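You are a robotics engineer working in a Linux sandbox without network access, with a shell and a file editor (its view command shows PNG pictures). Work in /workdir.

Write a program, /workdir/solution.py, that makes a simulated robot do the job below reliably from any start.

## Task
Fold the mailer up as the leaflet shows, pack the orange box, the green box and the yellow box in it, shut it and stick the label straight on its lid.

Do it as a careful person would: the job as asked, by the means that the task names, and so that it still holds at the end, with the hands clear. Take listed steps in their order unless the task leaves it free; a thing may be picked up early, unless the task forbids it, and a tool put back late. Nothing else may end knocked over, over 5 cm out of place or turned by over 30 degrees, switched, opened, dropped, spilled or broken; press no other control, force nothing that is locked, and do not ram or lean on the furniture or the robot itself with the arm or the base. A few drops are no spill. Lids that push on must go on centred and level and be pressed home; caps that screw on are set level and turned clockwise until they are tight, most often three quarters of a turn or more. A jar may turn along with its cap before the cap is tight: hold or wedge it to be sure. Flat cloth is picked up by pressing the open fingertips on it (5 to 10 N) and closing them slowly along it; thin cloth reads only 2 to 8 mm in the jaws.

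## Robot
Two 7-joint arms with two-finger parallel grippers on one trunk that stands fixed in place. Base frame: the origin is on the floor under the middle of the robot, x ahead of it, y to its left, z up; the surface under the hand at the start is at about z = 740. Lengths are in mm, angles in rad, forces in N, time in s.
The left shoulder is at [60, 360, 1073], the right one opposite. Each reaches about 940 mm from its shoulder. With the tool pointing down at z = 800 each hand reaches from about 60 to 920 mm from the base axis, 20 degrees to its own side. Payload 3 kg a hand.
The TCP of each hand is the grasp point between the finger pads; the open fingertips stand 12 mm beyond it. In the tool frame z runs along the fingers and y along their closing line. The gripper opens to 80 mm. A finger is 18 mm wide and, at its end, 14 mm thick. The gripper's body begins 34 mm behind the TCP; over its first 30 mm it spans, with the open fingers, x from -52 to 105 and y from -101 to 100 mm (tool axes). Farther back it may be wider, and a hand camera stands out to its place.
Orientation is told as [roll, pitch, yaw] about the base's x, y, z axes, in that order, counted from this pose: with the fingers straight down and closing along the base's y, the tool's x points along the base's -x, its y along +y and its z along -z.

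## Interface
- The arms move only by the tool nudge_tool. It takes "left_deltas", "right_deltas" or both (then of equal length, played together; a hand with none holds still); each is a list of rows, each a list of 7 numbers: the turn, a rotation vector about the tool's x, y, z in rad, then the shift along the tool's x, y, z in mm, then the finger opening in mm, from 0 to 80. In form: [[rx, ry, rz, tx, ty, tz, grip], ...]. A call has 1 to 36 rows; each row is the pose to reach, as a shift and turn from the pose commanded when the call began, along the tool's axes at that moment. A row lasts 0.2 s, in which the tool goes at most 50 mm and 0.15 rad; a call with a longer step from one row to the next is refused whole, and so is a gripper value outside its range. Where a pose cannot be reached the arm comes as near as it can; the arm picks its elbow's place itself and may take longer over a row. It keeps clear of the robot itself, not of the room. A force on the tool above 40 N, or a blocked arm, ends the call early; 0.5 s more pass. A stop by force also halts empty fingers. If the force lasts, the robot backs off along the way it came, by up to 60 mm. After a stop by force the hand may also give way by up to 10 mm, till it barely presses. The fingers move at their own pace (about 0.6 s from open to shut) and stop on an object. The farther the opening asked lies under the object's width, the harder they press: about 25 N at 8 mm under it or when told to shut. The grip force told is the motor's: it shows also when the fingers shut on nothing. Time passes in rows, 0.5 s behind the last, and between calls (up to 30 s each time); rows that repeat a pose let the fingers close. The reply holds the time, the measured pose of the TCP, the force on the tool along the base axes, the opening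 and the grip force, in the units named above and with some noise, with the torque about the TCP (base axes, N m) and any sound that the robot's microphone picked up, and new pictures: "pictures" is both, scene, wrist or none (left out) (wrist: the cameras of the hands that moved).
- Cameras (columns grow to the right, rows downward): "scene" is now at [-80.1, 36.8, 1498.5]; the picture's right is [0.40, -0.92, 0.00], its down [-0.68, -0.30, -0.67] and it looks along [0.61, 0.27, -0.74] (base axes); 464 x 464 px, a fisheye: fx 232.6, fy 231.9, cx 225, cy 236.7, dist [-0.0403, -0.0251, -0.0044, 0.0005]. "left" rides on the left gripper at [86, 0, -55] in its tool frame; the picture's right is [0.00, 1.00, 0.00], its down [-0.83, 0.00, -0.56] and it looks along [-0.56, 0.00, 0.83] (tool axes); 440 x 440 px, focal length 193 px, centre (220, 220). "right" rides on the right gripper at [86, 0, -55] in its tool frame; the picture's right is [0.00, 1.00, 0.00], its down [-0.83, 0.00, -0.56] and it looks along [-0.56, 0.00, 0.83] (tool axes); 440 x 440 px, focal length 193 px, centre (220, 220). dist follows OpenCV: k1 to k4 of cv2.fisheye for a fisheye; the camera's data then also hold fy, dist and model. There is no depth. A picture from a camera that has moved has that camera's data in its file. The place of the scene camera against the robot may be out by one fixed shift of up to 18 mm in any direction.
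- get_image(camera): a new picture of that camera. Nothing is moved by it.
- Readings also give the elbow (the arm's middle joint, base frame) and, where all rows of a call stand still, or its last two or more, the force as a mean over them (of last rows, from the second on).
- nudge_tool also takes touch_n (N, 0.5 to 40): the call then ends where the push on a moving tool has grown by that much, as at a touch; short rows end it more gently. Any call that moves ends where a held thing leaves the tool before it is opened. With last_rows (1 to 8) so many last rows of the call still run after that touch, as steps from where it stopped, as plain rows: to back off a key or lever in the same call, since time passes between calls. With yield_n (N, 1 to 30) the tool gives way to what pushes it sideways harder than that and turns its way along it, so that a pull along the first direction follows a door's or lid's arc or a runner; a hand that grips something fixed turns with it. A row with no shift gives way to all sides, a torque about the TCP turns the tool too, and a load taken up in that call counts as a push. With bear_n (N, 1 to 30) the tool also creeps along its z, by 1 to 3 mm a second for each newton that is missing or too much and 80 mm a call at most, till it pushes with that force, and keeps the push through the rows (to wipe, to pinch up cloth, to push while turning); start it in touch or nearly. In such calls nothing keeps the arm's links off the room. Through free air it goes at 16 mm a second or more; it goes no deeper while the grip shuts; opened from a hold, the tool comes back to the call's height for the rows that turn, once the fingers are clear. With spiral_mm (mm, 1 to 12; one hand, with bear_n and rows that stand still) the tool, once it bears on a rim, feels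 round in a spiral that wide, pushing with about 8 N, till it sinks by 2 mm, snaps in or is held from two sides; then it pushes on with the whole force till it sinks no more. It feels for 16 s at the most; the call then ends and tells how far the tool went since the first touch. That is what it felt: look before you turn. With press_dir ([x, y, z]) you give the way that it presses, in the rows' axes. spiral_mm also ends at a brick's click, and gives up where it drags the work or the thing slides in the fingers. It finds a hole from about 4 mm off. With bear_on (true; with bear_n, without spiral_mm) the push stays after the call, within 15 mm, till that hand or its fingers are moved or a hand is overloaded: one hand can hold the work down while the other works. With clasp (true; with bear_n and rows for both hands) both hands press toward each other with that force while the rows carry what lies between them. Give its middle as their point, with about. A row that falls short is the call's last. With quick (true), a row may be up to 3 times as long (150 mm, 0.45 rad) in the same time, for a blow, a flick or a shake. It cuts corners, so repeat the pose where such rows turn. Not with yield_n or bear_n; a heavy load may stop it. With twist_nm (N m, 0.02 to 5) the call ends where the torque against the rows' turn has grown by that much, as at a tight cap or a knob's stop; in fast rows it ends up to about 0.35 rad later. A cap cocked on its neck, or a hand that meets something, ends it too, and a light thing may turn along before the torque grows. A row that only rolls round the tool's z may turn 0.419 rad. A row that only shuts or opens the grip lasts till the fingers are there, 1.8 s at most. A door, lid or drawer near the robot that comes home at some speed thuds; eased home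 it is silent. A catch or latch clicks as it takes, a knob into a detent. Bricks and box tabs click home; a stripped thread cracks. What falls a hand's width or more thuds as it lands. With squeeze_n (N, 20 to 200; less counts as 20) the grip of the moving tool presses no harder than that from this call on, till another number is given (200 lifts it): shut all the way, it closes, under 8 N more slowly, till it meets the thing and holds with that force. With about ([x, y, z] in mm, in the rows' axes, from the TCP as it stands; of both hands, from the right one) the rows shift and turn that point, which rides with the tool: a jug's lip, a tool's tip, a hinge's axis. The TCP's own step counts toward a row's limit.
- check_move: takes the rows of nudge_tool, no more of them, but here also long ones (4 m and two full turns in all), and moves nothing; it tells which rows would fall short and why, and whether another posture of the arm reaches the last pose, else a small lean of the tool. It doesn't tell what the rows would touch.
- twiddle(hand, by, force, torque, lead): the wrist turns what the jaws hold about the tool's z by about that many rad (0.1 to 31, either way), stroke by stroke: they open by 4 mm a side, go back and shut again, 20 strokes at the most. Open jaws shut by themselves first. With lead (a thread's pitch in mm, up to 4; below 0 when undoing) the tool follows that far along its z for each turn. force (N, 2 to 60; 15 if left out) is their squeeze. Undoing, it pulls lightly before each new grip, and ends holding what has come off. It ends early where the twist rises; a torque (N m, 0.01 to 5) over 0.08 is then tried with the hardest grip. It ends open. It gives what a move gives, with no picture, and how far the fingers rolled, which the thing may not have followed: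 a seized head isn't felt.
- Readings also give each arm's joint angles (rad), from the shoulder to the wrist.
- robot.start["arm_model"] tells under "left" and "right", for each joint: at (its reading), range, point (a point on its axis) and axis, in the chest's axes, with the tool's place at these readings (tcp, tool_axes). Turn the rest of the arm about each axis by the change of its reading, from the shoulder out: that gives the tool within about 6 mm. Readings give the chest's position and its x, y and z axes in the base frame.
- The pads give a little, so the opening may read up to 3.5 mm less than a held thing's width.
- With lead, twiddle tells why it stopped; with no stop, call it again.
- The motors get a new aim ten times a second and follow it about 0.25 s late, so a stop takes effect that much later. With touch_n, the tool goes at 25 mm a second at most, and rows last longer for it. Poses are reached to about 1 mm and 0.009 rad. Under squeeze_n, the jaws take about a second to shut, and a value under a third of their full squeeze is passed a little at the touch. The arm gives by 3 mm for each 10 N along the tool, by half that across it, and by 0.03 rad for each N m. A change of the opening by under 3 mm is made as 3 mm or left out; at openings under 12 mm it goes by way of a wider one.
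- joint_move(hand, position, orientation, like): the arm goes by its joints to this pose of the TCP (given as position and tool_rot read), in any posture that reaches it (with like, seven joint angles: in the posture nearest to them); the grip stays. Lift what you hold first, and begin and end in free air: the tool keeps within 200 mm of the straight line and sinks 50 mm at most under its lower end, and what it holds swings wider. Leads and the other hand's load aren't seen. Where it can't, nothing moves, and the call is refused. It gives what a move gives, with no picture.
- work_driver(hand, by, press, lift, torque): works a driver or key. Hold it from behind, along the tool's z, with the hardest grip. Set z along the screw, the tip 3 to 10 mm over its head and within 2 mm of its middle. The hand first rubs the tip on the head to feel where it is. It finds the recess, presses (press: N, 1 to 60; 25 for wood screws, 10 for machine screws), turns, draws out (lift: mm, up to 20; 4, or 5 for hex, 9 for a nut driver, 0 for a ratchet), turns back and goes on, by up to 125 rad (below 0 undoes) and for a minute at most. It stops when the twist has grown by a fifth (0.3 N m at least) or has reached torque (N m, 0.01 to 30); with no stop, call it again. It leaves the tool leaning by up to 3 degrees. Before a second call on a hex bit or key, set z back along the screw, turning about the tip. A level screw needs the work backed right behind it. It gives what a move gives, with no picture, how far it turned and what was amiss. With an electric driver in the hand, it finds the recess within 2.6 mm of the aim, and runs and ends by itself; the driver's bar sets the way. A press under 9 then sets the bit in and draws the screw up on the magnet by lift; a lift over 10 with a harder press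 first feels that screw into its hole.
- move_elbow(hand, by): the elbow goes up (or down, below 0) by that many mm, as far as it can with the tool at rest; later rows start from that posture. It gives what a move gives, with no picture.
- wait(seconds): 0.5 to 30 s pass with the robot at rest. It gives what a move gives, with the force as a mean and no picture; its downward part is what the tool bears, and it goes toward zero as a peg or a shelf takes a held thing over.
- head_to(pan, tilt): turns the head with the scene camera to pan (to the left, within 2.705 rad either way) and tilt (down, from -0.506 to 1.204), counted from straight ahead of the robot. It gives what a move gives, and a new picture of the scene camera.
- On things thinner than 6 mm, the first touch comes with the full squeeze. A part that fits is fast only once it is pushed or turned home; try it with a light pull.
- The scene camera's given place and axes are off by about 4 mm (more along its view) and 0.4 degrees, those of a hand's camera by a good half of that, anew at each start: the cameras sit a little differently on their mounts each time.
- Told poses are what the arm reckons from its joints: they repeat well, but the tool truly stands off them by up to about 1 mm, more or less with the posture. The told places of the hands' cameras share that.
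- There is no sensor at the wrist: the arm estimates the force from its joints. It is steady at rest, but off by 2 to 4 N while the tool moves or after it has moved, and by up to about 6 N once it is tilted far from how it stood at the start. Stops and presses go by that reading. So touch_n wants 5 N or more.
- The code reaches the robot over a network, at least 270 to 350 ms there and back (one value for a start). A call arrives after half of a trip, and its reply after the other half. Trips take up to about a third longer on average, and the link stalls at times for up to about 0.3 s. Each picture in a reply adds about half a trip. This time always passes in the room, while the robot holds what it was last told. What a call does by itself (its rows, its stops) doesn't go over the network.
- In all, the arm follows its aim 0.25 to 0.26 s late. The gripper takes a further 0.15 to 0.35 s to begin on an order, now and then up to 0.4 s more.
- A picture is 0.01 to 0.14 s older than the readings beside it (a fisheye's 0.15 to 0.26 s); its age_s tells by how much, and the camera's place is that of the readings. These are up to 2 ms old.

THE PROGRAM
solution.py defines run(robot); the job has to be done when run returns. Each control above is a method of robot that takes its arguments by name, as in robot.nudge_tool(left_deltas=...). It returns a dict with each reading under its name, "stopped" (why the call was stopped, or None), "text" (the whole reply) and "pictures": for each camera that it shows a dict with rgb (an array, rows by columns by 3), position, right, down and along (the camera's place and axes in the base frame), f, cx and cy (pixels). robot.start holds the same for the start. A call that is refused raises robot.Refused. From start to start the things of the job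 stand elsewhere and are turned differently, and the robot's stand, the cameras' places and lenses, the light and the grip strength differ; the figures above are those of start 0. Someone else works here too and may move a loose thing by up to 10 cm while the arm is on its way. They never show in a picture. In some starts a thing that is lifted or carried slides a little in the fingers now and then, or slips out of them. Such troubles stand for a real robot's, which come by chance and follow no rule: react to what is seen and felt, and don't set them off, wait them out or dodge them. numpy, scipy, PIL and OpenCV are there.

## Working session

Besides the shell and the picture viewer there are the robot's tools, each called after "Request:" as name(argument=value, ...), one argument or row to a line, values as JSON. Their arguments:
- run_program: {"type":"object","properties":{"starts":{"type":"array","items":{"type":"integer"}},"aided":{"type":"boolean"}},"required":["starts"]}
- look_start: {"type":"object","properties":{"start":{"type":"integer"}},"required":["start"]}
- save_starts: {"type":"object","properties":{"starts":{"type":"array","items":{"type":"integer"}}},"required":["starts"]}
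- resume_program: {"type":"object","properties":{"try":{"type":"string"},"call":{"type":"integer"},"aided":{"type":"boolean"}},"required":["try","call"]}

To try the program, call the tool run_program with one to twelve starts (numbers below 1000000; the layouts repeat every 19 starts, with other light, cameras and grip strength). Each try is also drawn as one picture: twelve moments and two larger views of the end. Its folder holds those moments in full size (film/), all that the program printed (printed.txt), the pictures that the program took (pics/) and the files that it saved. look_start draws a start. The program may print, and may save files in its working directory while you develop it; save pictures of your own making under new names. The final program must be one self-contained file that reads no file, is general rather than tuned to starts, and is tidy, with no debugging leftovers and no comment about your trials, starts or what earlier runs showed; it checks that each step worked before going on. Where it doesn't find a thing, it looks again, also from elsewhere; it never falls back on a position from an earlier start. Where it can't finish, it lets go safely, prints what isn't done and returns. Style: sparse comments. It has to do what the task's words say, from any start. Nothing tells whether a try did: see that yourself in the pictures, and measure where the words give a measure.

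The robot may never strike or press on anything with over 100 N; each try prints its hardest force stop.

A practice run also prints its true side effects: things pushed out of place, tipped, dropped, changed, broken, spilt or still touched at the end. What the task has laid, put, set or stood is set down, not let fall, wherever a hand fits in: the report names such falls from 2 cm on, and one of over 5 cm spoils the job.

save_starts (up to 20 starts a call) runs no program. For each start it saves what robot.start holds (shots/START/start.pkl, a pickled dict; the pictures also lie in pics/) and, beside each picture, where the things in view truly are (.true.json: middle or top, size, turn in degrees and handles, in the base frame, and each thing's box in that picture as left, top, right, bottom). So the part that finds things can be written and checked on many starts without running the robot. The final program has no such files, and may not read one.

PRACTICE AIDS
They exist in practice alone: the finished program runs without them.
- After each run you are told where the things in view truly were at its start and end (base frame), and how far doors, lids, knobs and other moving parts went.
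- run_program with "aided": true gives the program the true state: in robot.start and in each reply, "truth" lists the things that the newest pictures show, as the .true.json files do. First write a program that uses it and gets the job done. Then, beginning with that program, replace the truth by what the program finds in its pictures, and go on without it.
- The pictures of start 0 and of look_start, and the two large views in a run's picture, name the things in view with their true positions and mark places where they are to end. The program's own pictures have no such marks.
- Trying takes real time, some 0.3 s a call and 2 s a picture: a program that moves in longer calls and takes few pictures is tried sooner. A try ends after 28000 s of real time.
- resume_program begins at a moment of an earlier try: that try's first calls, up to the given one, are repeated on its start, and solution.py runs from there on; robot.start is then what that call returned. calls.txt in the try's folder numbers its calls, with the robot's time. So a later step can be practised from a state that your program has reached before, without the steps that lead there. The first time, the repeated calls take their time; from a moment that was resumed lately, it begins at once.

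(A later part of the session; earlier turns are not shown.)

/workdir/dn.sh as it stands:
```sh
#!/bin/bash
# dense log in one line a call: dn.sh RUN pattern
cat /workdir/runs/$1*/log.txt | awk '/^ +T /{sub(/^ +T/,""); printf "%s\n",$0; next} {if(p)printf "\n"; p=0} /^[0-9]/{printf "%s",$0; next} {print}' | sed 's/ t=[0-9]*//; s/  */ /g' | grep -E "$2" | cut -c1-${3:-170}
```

Request:
resume_program(
  try="118_start98",
  call=264,
  aided=true,
)

```text
start 98: the program ran to its end; ended at 1027 s after 45 calls; force stops 0; side effects: none; picture: runs/120_start98/film.png
truly, at the start (base frame, mm): mailer middle [415.0, 44.0, 741.0], turned -103.0 degrees; orange box middle [535.0, -328.0, 756.0], turned 80.0 degrees; mailer inside top [419.0, 43.0, 743.0], turned -103.0 degrees; green box middle [453.0, -309.0, 756.0], turned 73.0 degrees; yellow box middle [371.0, -290.0, 756.0], turned 79.0 degrees; label middle [548.0, 419.0, 815.0], turned -97.0 degrees; mailer left lid wing middle [631.0, 112.0, 741.0], turned to 0.0 degrees (shut 90.0, open 0.0); mailer left back ear middle [537.0, 142.0, 741.0], turned to 0.0 degrees (shut 90.0, open 0.0); mailer lid middle [605.0, 0.0, 741.0], turned to -0.0 degrees (shut 90.0, open 0.0); mailer back wall middle [511.0, 22.0, 741.0], turned to -0.0 degrees (shut 90.0, open 0.0); mailer left outer wall middle [446.0, 175.0, 741.0], turned to 0.0 degrees (shut 90.0, open 0.0); mailer left wall top middle [455.0, 214.0, 741.0], turned to 0.0 degrees (shut 90.0, open 0.0); service kit board middle [452.0, -309.0, 744.0], turned 77.0 degrees; mailer left inner wall middle [463.0, 252.0, 741.0], turned to 0.0 degrees (shut 90.0, open 0.0); mailer tuck flap middle [695.0, -21.0, 741.0], turned to -0.0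 degrees (shut 90.0, open 0.0); label feeder middle [574.0, 416.0, 777.0], turned -97.0 degrees
truly, at the end (base frame, mm): label middle [548.0, 419.0, 815.0], turned -97.0 degrees; mailer right wall top middle [495.0, 13.0, 814.0], turned to 93.8 degrees (shut 90.0, open 0.0); mailer left wall top middle [481.0, 203.0, 814.0], turned to 91.5 degrees (shut 90.0, open 0.0); mailer right lid wing middle [496.0, 22.0, 785.0], turned to 91.5 degrees (shut 90.0, open 0.0); mailer right outer wall middle [495.0, 10.0, 778.0], turned to 89.6 degrees (shut 90.0, open 0.0); mailer left lid wing middle [483.0, 195.0, 785.0], turned to 90.8 degrees (shut 90.0, open 0.0); mailer left outer wall middle [481.0, 207.0, 778.0], turned to 89.6 degrees (shut 90.0, open 0.0); mailer right inner wall middle [495.0, 17.0, 778.0], turned to 85.6 degrees (shut 90.0, open 0.0); mailer left inner wall middle [481.0, 199.0, 778.0], turned to 87.9 degrees (shut 90.0, open 0.0); label feeder middle [574.0, 416.0, 777.0], turned -97.0 degrees; mailer lid middle [489.0, 108.0, 812.0], turned to 91.5 degrees (shut 90.0, open 0.0); mailer back wall middle [549.0, 113.0, 778.0], turned to 90.7 degrees (shut 90.0, open 0.0); mailer front wall middle [426.0, 104.0, 778.0], turned to 89.4 degrees (shut 90.0, open 0.0); service kit board middle [452.0, -309.0, 744.0], turned 77.0 degrees
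truly, parts that move: mailer left lid wing turns from 90 (shut) to 0 (open) degrees: 0 at the start, 0 to 90.9 on the way, 90.8 at the end; mailer left back ear turns from 90 (shut) to 0 (open) degrees: 0 at the start, 0 to 89.6 on the way, 89.6 at the end; mailer lid turns from 90 (shut) to 0 (open) degrees: -0 at the start, -0.9 to 91.5 on the way, 91.5 at the end; mailer back wall turns from 90 (shut) to 0 (open) degrees: -0 at the start, -0 to 91.1 on the way, 90.7 at the end; mailer left outer wall turns from 90 (shut) to 0 (open) degrees: 0 at the start, 0 to 89.6 on the way, 89.6 at the end; mailer left wall top turns from 90 (shut) to 0 (open) degrees: 0 at the start, 0 to 92.7 on the way, 91.5 at the end; mailer left inner wall turns from 90 (shut) to 0 (open) degrees: 0 at the start, 0 to 87.9 on the way, 87.9 at the end; mailer tuck flap turns from 90 (shut) to 0 (open) degrees: -0 at the start, -0 to 114.2 on the way, 88.1 at the end
stopped before peel the label
```

```bash
cd /workdir && ./dn.sh 120 'shut_lid|let_go|SEEN' 150 | tail -28
```

```text
282 shut_lid:1313 l[4] e=-0.1,-0.3,2.0 w=60.2 lF=-0,4,8 rF=-1,5,22 (490.0,108.0,2.0) tilt 0 F=89.9 B=89.5 tuck=98.4
283 shut_lid:1313 l[4] e=-0.1,-0.4,1.1 w=46.2 lF=2,3,5 rF=-1,5,22 (490.0,108.0,2.0) tilt 0 F=89.9 B=89.7 lid=4.3 tuck=112.6
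284 shut_lid:1313 l[1] e=-0.1,-0.4,1.0 w=46.2 rF=-1,6,22 (490.0,108.0,2.0) tilt 0 F=89.9 B=90.0 lid=5.6 tuck=112.0
285 shut_lid:1317 l[4] e=0.7,-0.0,1.7 w=46.2 lF=-0,0,6 rF=-1,6,22 (490.0,108.0,2.0) tilt 0 F=89.9 B=91.1 lid=14.5 tuck=113.8
286 shut_lid:1317 l[4] e=0.3,0.2,1.7 w=50.4 g=3 lF=1,2,7 rF=-1,6,22 (490.0,108.0,2.0) tilt 0 F=89.9 B=91.1 lid=20.1 tuck=113.3
287 shut_lid:1317 l[4] e=0.6,-0.1,2.5 w=54.6 g=2 lF=1,4,8 rF=-1,6,22 (490.0,108.0,2.0) tilt 0 F=89.9 B=91.0 lid=31.2 tuck=113.7
288 shut_lid:1317 l[4] e=-0.0,-0.4,2.7 w=60.9 g=3 lF=0,2,7 rF=-0,6,21 (490.0,108.0,2.0) tilt 0 F=89.9 B=91.0 lid=42.4 tuck=113.4
289 shut_lid:1317 l[3] e=0.0,-0.5,2.7 w=67.5 lF=0,2,6 rF=-0,6,21 (491.0,108.0,2.0) tilt 0 F=89.9 B=90.9 lid=51.1 tuck=114.2
290 shut_lid:1318 l[4] e=0.2,-0.9,3.9 w=73.1 lF=-2,3,12 rF=0,6,21 (491.0,108.0,2.0) tilt 0 F=89.9 B=90.7 lid=56.1 tuck=112.5
291 shut_lid:1318 l[3] e=0.2,-0.5,4.9 w=78.8 lF=-1,4,13 rF=0,6,20 (491.0,108.0,2.0) tilt 0 F=89.9 B=90.0 lid=62.0 tuck=108.6
292 shut_lid:1320 l[4] e=3.2,-0.6,3.1 w=79.8 g=3 lF=8,3,8 rF=-0,6,21 (490.0,108.0,2.0) tilt 0 F=89.7 B=91.1 lid=64.3 tuck=105.8
293 shut_lid:1320 l[4] e=2.1,1.1,1.7 w=79.4 g=3 lF=6,5,4 rF=-2,5,22 (485.0,109.0,5.0) tilt 0 F=89.6 B=91.1 lid=67.7 tuck=104.7
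294 shut_lid:1320 l[4] e=2.3,1.1,4.2 w=79.1 lF=4,5,8 rF=-2,5,21 (485.0,109.0,5.0) tilt 0 F=89.6 B=91.1 lid=72.3 tuck=102.8
295 shut_lid:1320 l[1] e=2.3,1.2,4.9 w=79.1 lF=-1,6,11 rF=-1,5,21 (485.0,109.0,5.0) tilt 0 F=89.6 B=91.0 lid=73.2 tuck=102.5
296 let_go:766 lF=1,5,7 r[4] e=-0.6,0.4,-0.8 w=0.0 rF=0,6,4 (485.0,108.0,4.0) tilt 0 F=89.6 B=91.0 lid=76.9 tuck=100.4
297 let_go:766 lF=0,5,7 r[1] e=-0.6,-0.1,-0.5 w=0.0 rF=-0,5,3 (485.0,108.0,4.0) tilt 0 F=89.6 B=91.0 lid=77.2 tuck=100.2
298 shut_lid:1322 l[4] e=0.2,0.3,-0.8 w=78.4 lF=1,4,-0 rF=0,4,3 (488.0,108.0,4.0) tilt 0 F=89.4 B=90.6 lid=67.3 tuck=104.3
299 shut_lid:1322 l[2] e=-0.1,-0.6,-0.6 w=78.4 rF=-0,5,3 (488.0,108.0,4.0) tilt 0 F=89.4 B=90.6 lid=67.3 tuck=104.3
300 shut_lid:1323 l[4] e=0.5,0.1,0.7 w=78.0 rF=-0,5,3 (488.0,108.0,4.0) tilt 0 F=89.4 B=90.6 lid=69.9 tuck=103.5
301 shut_lid:1323 l[4] e=-0.2,0.4,0.4 w=78.4 rF=-0,5,3 (488.0,108.0,4.0) tilt 0 F=89.4 B=90.7 lid=78.8 tuck=99.0
302 shut_lid:1323 l[2] e=0.1,0.3,0.7 w=78.4 rF=-0,5,3 (488.0,108.0,4.0) tilt 0 F=89.4 B=90.7 lid=82.6 tuck=96.2
303 shut_lid:1324 l[4] e=0.3,0.3,0.0 w=78.0 rF=-0,5,3 (488.0,108.0,4.0) tilt 0 F=89.4 B=90.7 lid=87.2 tuck=92.4
304 shut_lid:1324 l[4] e=0.3,0.3,0.2 w=78.0 rF=-0,5,3 (488.0,108.0,4.0) tilt 0 F=89.4 B=90.7 lid=91.5 tuck=88.1
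305 shut_lid:1324 l[1] e=0.3,0.3,0.3 w=78.0 rF=0,5,3 (488.0,108.0,4.0) tilt 0 F=89.4 B=90.7 lid=91.5 tuck=88.1
306 shut_lid:1325 l[4] e=-0.0,0.9,-0.3 w=78.4 rF=0,5,3 (488.0,108.0,4.0) tilt 0 F=89.4 B=90.7 lid=91.5 tuck=88.1
307 shut_lid:1325 l[4] e=-0.1,0.8,-0.1 w=78.4 rF=0,5,3 (488.0,108.0,4.0) tilt 0 F=89.4 B=90.7 lid=91.5 tuck=88.1
308 shut_lid:1325 l[2] e=0.4,0.6,-0.6 w=78.4 rF=0,5,3 (488.0,108.0,4.0) tilt 0 F=89.4 B=90.7 lid=91.5 tuck=88.1
309 overview:801 l[28] e=-1.3,-0.2,1.1 w=78.4 r[28] e=0.5,0.4,0.1 w=80.1 SEEN (488.7,108.3,4.4) true None tilt None ov=0.97 F=91/89 B=91/91 lid=86/92 
```

```bash
cd /workdir && ls && grep -n "^def \|^class \|    def " src/e_job.py
```

```text
br.sh
build.py
dev.py
dl.py
dn.sh
endm.py
exp.py
exp_a.py
exp_b.py
feas.py
feas2.py
final_105.py
final_117.py
jumps.py
kin.py
last.sh
lay.py
lg.sh
lib0.py
lk.py
looks.pkl
lt.sh
lv.sh
mk.sh
mklay.py
mock.py
mock2.py
mont.py
ovl.py
pics
pv.py
runs
sdf.py
shots
sm.sh
snap.py
solution.py
src
src_ctx11
src_ctx15
st.py
start0
summ.py
summ2.py
sweep.py
t.sh
t1.py
t2.py
t_a.py
t_b.py
t_bl.py
t_bl2.py
t_c.py
t_d.py
t_draw.py
t_e.py
t_f.py
t_g.py
t_h.py
t_hm.py
t_i.py
t_route.py
t_sw.py
t_sw2.py
tv.py
v
vis.py
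x.py
x1.py
x_grip.py
x_latch.py
5:def flipped(room):
39:def clearance(room, pose, obstacles, offsets=np.zeros((1, 3))):
51:def distance(a, b):
56:def slide(start, goal):
62:def at_rim(side, x, crease, length, angle, bite):
70:def on_wall(side, x, outer, fold, radius):
78:def behind_lid(angle, out=0):
89:def at_box(name, up, grip):
95:def hanging(view, name, point, axes):
105:def knee(lid):
110:def nip(point, grip=0, tilt=45, lift=0):
116:class Job:
117:    def __init__(self, robot):
127:    def both(self, paths, frame=None, **options):
131:    def go(self, side, *path, **options):
134:    def fly(self, paths, **options):
140:    def here(self, side, frame=None):
145:    def lifted(self, side, height, frame=None):
149:    def aside(self, side):
152:    def press(self, side, axes, point, grip, depth, start):
159:    def hold_flap(self, side, tilt=21):
163:    def hold_wall(self):
167:    def pin(self, side):
172:    def let_go(self, side):
177:    def skim(self, waypoints):
184:    def withdraw(self):
200:    def seen(self, reply):
203:    def peek(self, paths, pictures='wrist', **options):
206:    def overview(self, camera=90, tilt=12, x=20, y=204, z=264):
217:    def look(self, expected=()):
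229:    def survey(self):
249:    def obstacles(self):
257:    def gaps(self, room, pose, offsets=np.zeros((1, 3))):
266:    def route(self, goal):
280:    def best_place(self, rooms, depths):
296:    def make_room(self, rooms):
305:    def drag(self, goal):
309:        def jaws(z, grip, front=90):
324:    def square_up(self, rooms):
328:        def post(side, gap, z):
349:    def raise_front(self):
355:        def holder(z, x=33, out=0):
358:        def finger(x, z):
361:        def under(angle):
374:    def raise_wing(self):
376:        def rim(side, angle, bite, by=0):
388:    def lift_back(self):
390:        def under(angle, y=-97, up=0):
394:        def holder(z):
409:    def raise_back(self):
422:    def push_wing(self, side, axes, y, start, end, dwell=0):
429:    def fold_ears(self, side):
431:        def jaws(x, y, grip, z=20, skew=0):
454:    def stand_walls(self):
463:    def flatten_wing(self):
465:        def jaws(angle, grip=0, radius=45, z=146):
476:    def fold_wall(self, side):
497:    def lift_flap(self, side):
499:        def rim(angle, bite, by=0):
510:    def crease_wall(self, side, x, slope):
512:        def jaws(outer, fold, grip=0, radius=48, tilt=None):
525:    def roll_wall(self, side, x):
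527:        def behind(outer):
537:        def straddle(z, tilt, grip):
545:    def latch_wall(self, side, x):
547:        def palm(z, tilt=0, grip=0):
550:        def pump(top, z, tilt):
588:    def choose_grip(self, name):
607:    def box_view(self, waypoint, frame):
612:    def find_boxes(self, name):
624:    def pick(self, name):
642:    def put_back(self, name, frame):
649:    def pack(self, name):
653:        def way(grip):
672:    def fold_tuck(self):
674:        def jaws(angle, y=-72, grip=0):
685:    def fold_wing(self, side):
687:        def jaws(x, y, grip=60):
690:        def round_to(angle):
703:    def shut_lid(self):
705:        def jaws(x, z, grip):
708:        def hug(lid, tuck):
714:        def on_lid(lid, radius):
738:    def holds_label(self):
741:    def spot_label(self):
752:    def peel_label(self):
770:    def stick_label(self):
772:        def corner(x, z, grip=0, tilt=45):
775:        def arc(angle):
795:    def check_parcel(self):
806:    def attempt(self, step, rooms, angles=(), done=None):
827:    def squared(self):
831:    def shut(self):
834:    def steps(self):
837:        def step(action, room, angles=(), done=None):
840:        def ears(wall, angle):
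843:        def inward(side):
846:        def double(side):
850:        def pack(name):
877:def run(robot):
```

```bash
cd /workdir && sed -n 1,350p src/e_job.py
```

```text
# ---- The job ----

def flipped(room):
    return [(x0, x1, -y1, -y0, lowest) for x0, x1, y0, y1, lowest in room]


# What a step needs free round the mailer: rectangles (x0, x1, y0, y1) and how low it reaches in them.
FLAPS = [(-63, 63, -249, 249, 0)]
BLANK = FLAPS + [(-135, 250, -152, 152, 0), (250, 322, -85, 85, 0)]
EARS = FLAPS + [(-95, 85, -152, 152, 0), (-95, 110, -152, 152, 30)]
HOLDING = [(-14, 14, 240, 312, 30), (-102, 102, 170, 245, 30)]
LEANING = HOLDING + [(-14, 14, 275, 314, 14)]
CLASPING = [(187, 228, 150, 185, 0), (105, 310, 125, 238, 30)]
LIFTING = [(95, 300, -212, -100, 14), (172, 222, -295, -100, 3), (50, 310, -345, -90, 30), (170, 235, -390, -345, 30)]
SWEEPING = [(-145, 122, 110, 200, 6), (-145, 72, 200, 292, 6), (-225, 157, 152, 282, 30), (-205, 105, 282, 305, 30),
            (-145, 50, 305, 342, 30)]
ROLLING = [(-22, 22, 245, 280, 0), (-102, 102, 225, 298, 30), (-30, 15, 298, 380, 30)]
PINNING = [(-65, 65, 0, 102, 0), (-145, 65, 100, 225, 30), (-75, -10, 225, 298, 30)]
ROOM = {'front': BLANK,
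        'wing': BLANK + CLASPING + flipped(CLASPING),
        'back': BLANK + LEANING + LIFTING,
        'right ears': EARS + HOLDING + flipped(SWEEPING),
        'left ears': EARS + flipped(HOLDING) + SWEEPING,
        'left wall': FLAPS + flipped(LEANING) + ROLLING,
        'right wall': [(-63, 63, -249, 225, 0)] + flipped(ROLLING),
        'pack': [(-100, 160, -170, 105, 0)],
        'lid': PINNING + flipped(PINNING)}
SKIM = 1.0
# A holding hand tilted no more than this keeps its camera above the boxes.
STEEP = 11
SHUT = {'lid': (90, 0), 'back': (90, 0), 'tuck': (89, 0)}
PEELING = patch(-195, -35, -112, 20, -70)
# Each box: its place in the mailer, the hand's sideways tilt there, and the grip's distance from its middle and slant.
SLOTS = {'orange': ((-17, -41, 39.5), 16, 25, 10), 'green': ((-14, 43, 37), -16, 18, 10), 'yellow': ((-12, 1, 43.5), 0, 16, 22)}


def clearance(room, pose, obstacles, offsets=np.zeros((1, 3))):
    """The least gap between rectangles round a pose and the obstacles as high as they, for each shift of the pose."""
    points = local(obstacles - offsets[:, None], dict(pose, z=TABLE))
    least = np.full(len(offsets), 1000.0)
    for x0, x1, y0, y1, lowest in room:
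        dx = np.maximum(x0 - points[..., 0], points[..., 0] - x1)
        dy = np.maximum(y0 - points[..., 1], points[..., 1] - y1)
        gaps = np.where((dx > 0) & (dy > 0), np.hypot(dx, dy), np.maximum(dx, dy))
        least = np.minimum(least, np.where(points[..., 2] > lowest - 3, gaps, 1000).min(1))
    return least


def distance(a, b):
    """How far two poses lie apart, a degree counting as 2 mm; half turns do not count."""
    return np.hypot(a['x'] - b['x'], a['y'] - b['y']) + 2 * abs((a['yaw'] - b['yaw'] + 90) % 180 - 90)


def slide(start, goal):
    """Poses at small steps from one to another."""
    count = int(max(np.hypot(goal['x'] - start['x'], goal['y'] - start['y']) / 8, abs(goal['yaw'] - start['yaw']) / 2)) + 1
    return [{key: start[key] + (goal[key] - start[key]) * (i + 1) / count for key in goal} for i in range(count)]


def at_rim(side, x, crease, length, angle, bite):
    """The fingertip at the rim of a flap that has risen by an angle about a crease at that y."""
    axes = hand(90 * side, 90 * side, np.interp(angle, [8, 50], [0, 20]))
    radius = length - bite
    y, z = crease + radius * cos(angle) + 1.5 * sin(angle), 1.5 + radius * sin(angle) - 1.5 * cos(angle)
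    return at(axes, (x, side * y, z), 0, (-9, 0, 12))


def on_wall(side, x, outer, fold, radius):
    """A point on the outside of an inner wall, for an angle of the outer wall and of the fold between them."""
    inner = outer + fold
    y = 98.5 + 73 * cos(outer) + 6.8 * cos(outer + fold / 4) + radius * cos(inner) + 1.5 * sin(inner)
    z = 1.5 + 73 * sin(outer) + 6.8 * sin(outer + fold / 4) + radius * sin(inner) - 1.5 * cos(inner)
    return np.array([x, side * y, z])


def behind_lid(angle, out=0):
    """The right fingertips on the lid's outside, just beyond the back wall, which has risen by an angle."""
    # Columns: the angle, then the hand's lean, tilt and roll, which keep it off the wing, and the height on the lid.
    stations = np.array([(18, -80, 60, 0, 118), (30, -70, 66, 10, 110), (45, -62, 72, 20, 102), (60, -60, 72, 20, 100),
                         (105, -60, 72, 20, 95), (125, -58, 62, 10, 88), (150, -58, 55, 0, 85)])
    _, lean, tilt, roll, radius = (np.interp(angle, stations[:, 0], column) for column in stations.T)
    axes, normal = hand(lean + 180 + roll, lean, tilt), np.array([sin(angle), 0, -cos(angle)])
    point = np.array([61.5 + radius * cos(angle), -77 - out, 1.5 + radius * sin(angle)]) + 1.5 * normal
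    return against(axes, point, 0, normal, 3)


def at_box(name, up, grip):
    """The jaws across one end of a box, in its frame."""
    _, _, back, slant = SLOTS[name]
    return at(hand(180, 180, slant), (-back, 0, 7 + up), grip)


def hanging(view, name, point, axes):
    """Whether a box has swung down between the pads of a tool at this pose."""
    held, slanted, _ = at_box(name, 0, 0)
    pad = np.array([0, 0, 7])
    body = (box_body(name, dict(x=0, y=0, z=0, yaw=0)) - held) @ slanted - pad
    level, swung = (view.cover([(body @ turn((0, 1, 0), angle).T + pad) @ axes.T + point]) for angle in (0, 60))
    beyond = swung * (1 - cv2.dilate(level, np.ones((13, 13)))) * view.clear
    return (beyond * vivid(view, name)).sum() > 0.15 * beyond.sum()


def knee(lid):
    """The crease of the tuck flap for an angle of the lid."""
    return np.array([62.2 - 119.5 * sin(lid), 0, 74.5 + 119.5 * cos(lid)])


def nip(point, grip=0, tilt=45, lift=0):
    """One corner of the pads at a point, the hand reaching along x; lift shifts it toward the upper jaw."""
    across = np.array([cos(tilt), 0, sin(tilt)])
    return at(turn(across, 40) @ hand(90, 180, tilt), point + lift * across, grip, (-9, 0, 12))


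class Job:
    def __init__(self, robot):
        self.robot, self.arms = robot, Arms(robot)
        self.cameras = {name: Camera(name, picture) for name, picture in robot.start['pictures'].items()}
        self.mailer = dict(dict.fromkeys(list(PANELS)[1:], 0.0), x=500.0, y=0.0, z=TABLE, yaw=0.0)
        self.table = self.board = self.label = None
        self.views = []
        self.boxes = {}

    # -- Moving --

    def both(self, paths, frame=None, **options):
        paths = {side: [placed(waypoint, frame or self.mailer) for waypoint in path] for side, path in paths.items()}
        return self.arms.move(paths, **options)

    def go(self, side, *path, **options):
        return self.both({side: path}, **options)

    def fly(self, paths, **options):
        """A move that ends in free air."""
        reply = self.both(paths, **options)
        self.arms.settle(paths)
        return reply

    def here(self, side, frame=None):
        point, axes, grip = self.arms.aim[side]
        frame = frame or self.mailer
        return local(point, frame), turn(UP, -frame['yaw']) @ axes, grip

    def lifted(self, side, height, frame=None):
        waypoint = self.here(side, frame)
        return shifted(waypoint, max(0, height - waypoint[0][2]) * UP)

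    def aside(self, side):
        return [tcp(hand(90 * side, 90 * side, 12), (20, 370 * side, 280), 80)]

    def press(self, side, axes, point, grip, depth, start):
        """Comes down on a point from a waypoint above it and pushes with about 2.5 N for each mm of depth."""
        self.fly({side: [start, against(axes, point + 25 * UP, grip), against(axes, point + 4 * UP, grip)]})
        self.go(side, against(axes, point - 0.7 * depth * UP, grip), step=1.6)
        more = np.clip((26 - self.arms.force(side)[2]) / 3, 0, 0.3 * depth)
        self.go(side, against(axes, point - (0.7 * depth + more) * UP, grip), step=1.6)

    def hold_flap(self, side, tilt=21):
        axes = hand(90 * side, 90 * side, tilt)
        self.press(side, axes, np.array([0, 190 * side, 3]), 80, 10, tcp(axes, (0, 230 * side, 150), 80))

    def hold_wall(self):
        axes = hand(180, 90, 40)
        self.press(1, axes, np.array([-10, 110.5, 67]), 0, 10, against(axes, (-10, 180, 150)))

    def pin(self, side):
        """Holds the mailer down with a hand that lies low, out of the lid's way."""
        axes = hand(-90 * side, 90 * side, 75)
        self.press(side, axes, np.array([-43, 95.5 * side, 76.5]), 0, 9, against(axes, (-43, 170 * side, 150)))

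    def let_go(self, side):
        """Takes a holding hand up and outward."""
        waypoint = self.here(side)
        self.fly({side: [shifted(waypoint, (0, 3 * side, 70)), shifted(waypoint, (0, 80 * side, 130))]})

    def skim(self, waypoints):
        """Lowers fingertips till they all but touch the table."""
        self.fly({side: [shifted(waypoint, 12 * UP), shifted(waypoint, 4 * UP)] for side, waypoint in waypoints.items()})
        self.both({side: [waypoint] for side, waypoint in waypoints.items()}, step=1)
        if any(self.arms.pose(side)[0][2] - self.arms.aim[side][0][2] > 1.7 for side in waypoints):
            raise Trouble('a finger came down on something')

    def withdraw(self):
        """Lets go of whatever the hands touch and draws them out along their fingers, the holding hand last."""
        for side in (self.arms.busy, -self.arms.busy):
            self.arms.settle()
            point, axes, grip = self.here(side)
            if self.arms.width(side) > grip + 1.5:
                grip = min(80, self.arms.width(side) + 14)
            out = point - 90 * axes[:, 2] + 8 * UP
            if point[2] < 255:
                try:
                    self.go(side, *[(point, axes, grip)] * 3, (out, axes, grip), step=10)
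                except Trouble:
                    continue

    # -- Looking --

    def seen(self, reply):
        return [View(self.cameras[name], picture, reply.get(name + '_width')) for name, picture in reply['pictures'].items()]

    def peek(self, paths, pictures='wrist', **options):
        return self.seen(self.fly({side: [*path, path[-1]] for side, path in paths.items()}, pictures=pictures, **options))

    def overview(self, camera=90, tilt=12, x=20, y=204, z=264):
        frame = dict(self.mailer, yaw=0.0)
        paths = {side: [self.lifted(side, 200, frame), tcp(hand(camera * side, 90 * side, tilt), (x, y * side, z), 80)]
                 for side in HANDS}
        self.views = self.peek(paths, 'both', frame=frame)
        for side in HANDS:
            if abs(self.arms.joints(side)[2]) > 0.8:
                self.fly({side: self.aside(side)})
                self.arms.unwind(side)
        return self.views

    def look(self, expected=()):
        """Finds the mailer again, and the angles of the creases that were to move."""
        guess, moved = {**self.mailer, **dict(expected)}, list(expected)
        for viewpoint in ({}, dict(x=-50, y=250, z=330), dict(x=70, y=250, z=330)):
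            views = self.overview(**viewpoint)
            found = find_mailer(views, guess, moved) or find_mailer(views, guess, moved, (250, 350))
            if found:
                self.mailer = found
                return
            moved = list(PANELS)[1:]
        raise Trouble('the mailer cannot be made out')

    def survey(self):
        """Finds everything; the flat blank, seen from three sides, also shows how the cameras sit."""
        self.robot.head_to(pan=0.0, tilt=0.9)
        self.look()
        views = self.views + self.overview(180, 0, 30, 180, 230) + self.overview(-125, 0, 60, 200, 240)
        self.mailer = fit(views, 'warm', mailer_bodies, self.mailer, dict(x=20, y=20, yaw=5), (6, 4, 3, 2, 2, 1.5), True)
        for viewpoint in (dict(x=-40, y=330, z=330), dict(x=120, y=330, z=330), None):
            self.table = self.table or find_table(views, self.mailer)
            if self.table:
                self.board = self.board or find_board(views, self.table)
                self.label = self.label or find_feeder(views, self.table)
            if self.board and self.label:
                self.boxes = {name: None for name in BOXES}
                return
            if viewpoint:
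                views = views + self.overview(180, 0, **viewpoint)
        raise Trouble('the table edge, the board or the label cannot be found')

    # -- Room to work --

    def obstacles(self):
        things = [place(ring(65, 140, 8), self.board), place(ring(60, 59, 0) + (26, 0, 0), self.label),
                  place(ring(57, 38), self.label)]
        if self.boxes:
            things.append(place(ring(42, 108, 24), self.board))
        things += [place(ring(55, 55, 16), box) for box in self.boxes.values() if box and box['z'] < TABLE + 4]
        return np.vstack(things)

    def gaps(self, room, pose, offsets=np.zeros((1, 3))):
        """How much room a step has at a pose; lying awkwardly for the arms or near the edge counts as a lack of it."""
        obstacles = np.vstack([self.obstacles(), place(PEELING, self.label)]) if room == 'lid' else self.obstacles()
        centres = offsets + (pose['x'], pose['y'], 0)
        gaps = np.minimum(clearance(ROOM[room], pose, obstacles, offsets), local(centres, self.table)[:, 0] - 60)
        if room == 'lid':
            gaps = np.minimum(gaps, (170 - abs(centres[:, 1])) / 4)
        return gaps if room == 'front' else np.minimum(gaps, (95 - abs(centres[:, 0] - 480)) / 4)

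    def route(self, goal):
        """The poses on the freest of three ways to a goal, and the least gap along it."""
        start, obstacles = self.mailer, self.obstacles()
        panels = [local(surface([body]), start) for body in mailer_bodies(start)]
        parts = [points[points[:, 2] < 95].T for points in panels if points[:, 2].min() < 95]
        outline = [(x.min(), x.max(), y.min(), y.max(), z.min() - 3) for x, y, z in parts]
        best = None, -np.inf
        for via in (goal, dict(goal, y=start['y']), dict(goal, x=start['x'])):
            poses = slide(start, via) + slide(via, goal)
            gap = min(clearance(outline, pose, obstacles)[0] for pose in poses[1::2])
            if min(gap, 10) > best[1] + 1:
                best = poses, min(gap, 10)
        return best

    def best_place(self, rooms, depths):
        """A pose square to the table that is free for the first of the rooms, and for as many more as can be."""
        offsets = block(depths, np.arange(-240, 251, 5), [0]) @ turn(UP, self.table['yaw']).T
        gaps = np.array([self.gaps(room, self.table, offsets) for room in rooms])
        centres = offsets + (self.table['x'], self.table['y'], 0)
        worth = 20 * np.minimum(gaps[0], 14) + 10 * np.cumprod(gaps >= 10, 0).sum(0) + 0.2 * np.minimum(gaps[0], 30)
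        worth -= 0.02 * abs(centres[:, 1]) + 0.02 * abs(centres[:, 0] - 490)
        worth -= 0.02 * abs(centres[:, 1] - self.mailer['y'])
        for _ in range(8):
            best = worth.argmax()
            goal = dict(self.table, x=centres[best, 0], y=centres[best, 1])
            if self.route(goal)[1] > -5:
                return goal, gaps[0, best]
            worth[np.linalg.norm(centres - centres[best], axis=1) < 50] = -np.inf
        raise Trouble('the mailer is hemmed in')

    def make_room(self, rooms):
        """Drags the mailer by its front wall if the next step would come too near the other things."""
        for _ in range(3):
            goal, gap = self.best_place(rooms, np.arange(75, 256, 10))
            if self.gaps(rooms[0], self.mailer)[0] > min(8, gap - 3) and abs(self.mailer['yaw'] - goal['yaw']) < 8:
                return
            self.drag(goal)
            self.look()

    def drag(self, goal):
        # Near the body the arm on the mailer's own side cannot bend enough.
        side = -1 if max(goal['y'], self.mailer['y']) > 150 else 1

        def jaws(z, grip, front=90):
            return tcp(hand(90 * side), (-61.5 - 58 * cos(front), 35 * side, z), grip)

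        front, ahead = min(self.mailer['front'], 90), max(0, side * (self.mailer['y'] - goal['y']))
        self.fly({side: [jaws(250, 36, front), jaws(100, 36, front)], -side: [shifted(*self.aside(-side), (0, -side * ahead, 0))]})
        self.go(side, jaws(60, 36, front), jaws(60, 36, (front + 90) / 2), *[jaws(60, 0)] * 4, step=10)
        self.arms.move({side: [placed(jaws(60, 0), pose) for pose in self.route(goal)[0]]})
        self.mailer.update(goal)
        # The card can cling to a pad; a stroke downward wipes it off.
        self.go(side, *[jaws(60, 14)] * 3)
        self.go(side, jaws(52, 14), jaws(52, 30), jaws(52, 30), jaws(75, 30), step=4)
        self.fly({side: [jaws(110, 30), jaws(250, 30)]}, step=25)

    # -- Folding --

    def square_up(self, rooms):
        """Cages the flat blank between two fingers and lays it square, its front wall over the table's edge."""
        goal = self.best_place(rooms, [100])[0]

        def post(side, gap, z):
            axes = hand(90 * side, -90, 20 if side > 0 else 0)
            return at(axes, (-side * (76.3 + gap), side * (152 + gap), z), 0, (-9, 0, 12))

        for height in (110, 50, 50, 50, 50):
            before = self.mailer
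            views = self.peek({side: [post(side, 10, height)] for side in HANDS}, 'both')
            self.mailer = find_mailer([view for view in views if view.camera.name != 'scene'], before)
            if not self.mailer:
                self.mailer = before
                raise Trouble('the blank has moved')
            if height < 100 and distance(before, self.mailer) < 3:
                break
        self.skim({side: post(side, 10, SKIM) for side in HANDS})
        posts = {side: post(side, 0.5, SKIM) for side in HANDS}
        self.both({side: [posts[side]] for side in HANDS}, step=2.5)
        poses = self.route(goal)[0]
        self.arms.move({side: [placed(posts[side], pose) for pose in poses + [goal] * 2] for side in HANDS})
        self.mailer.update(goal)
        self.fly({side: [post(side, 4, 1), post(side, 6, 10), post(side, 6, 100)] for side in HANDS})

    def raise_front(self):
        """Hooks the front wall from below at the table's edge and bends it well past upright."""
```

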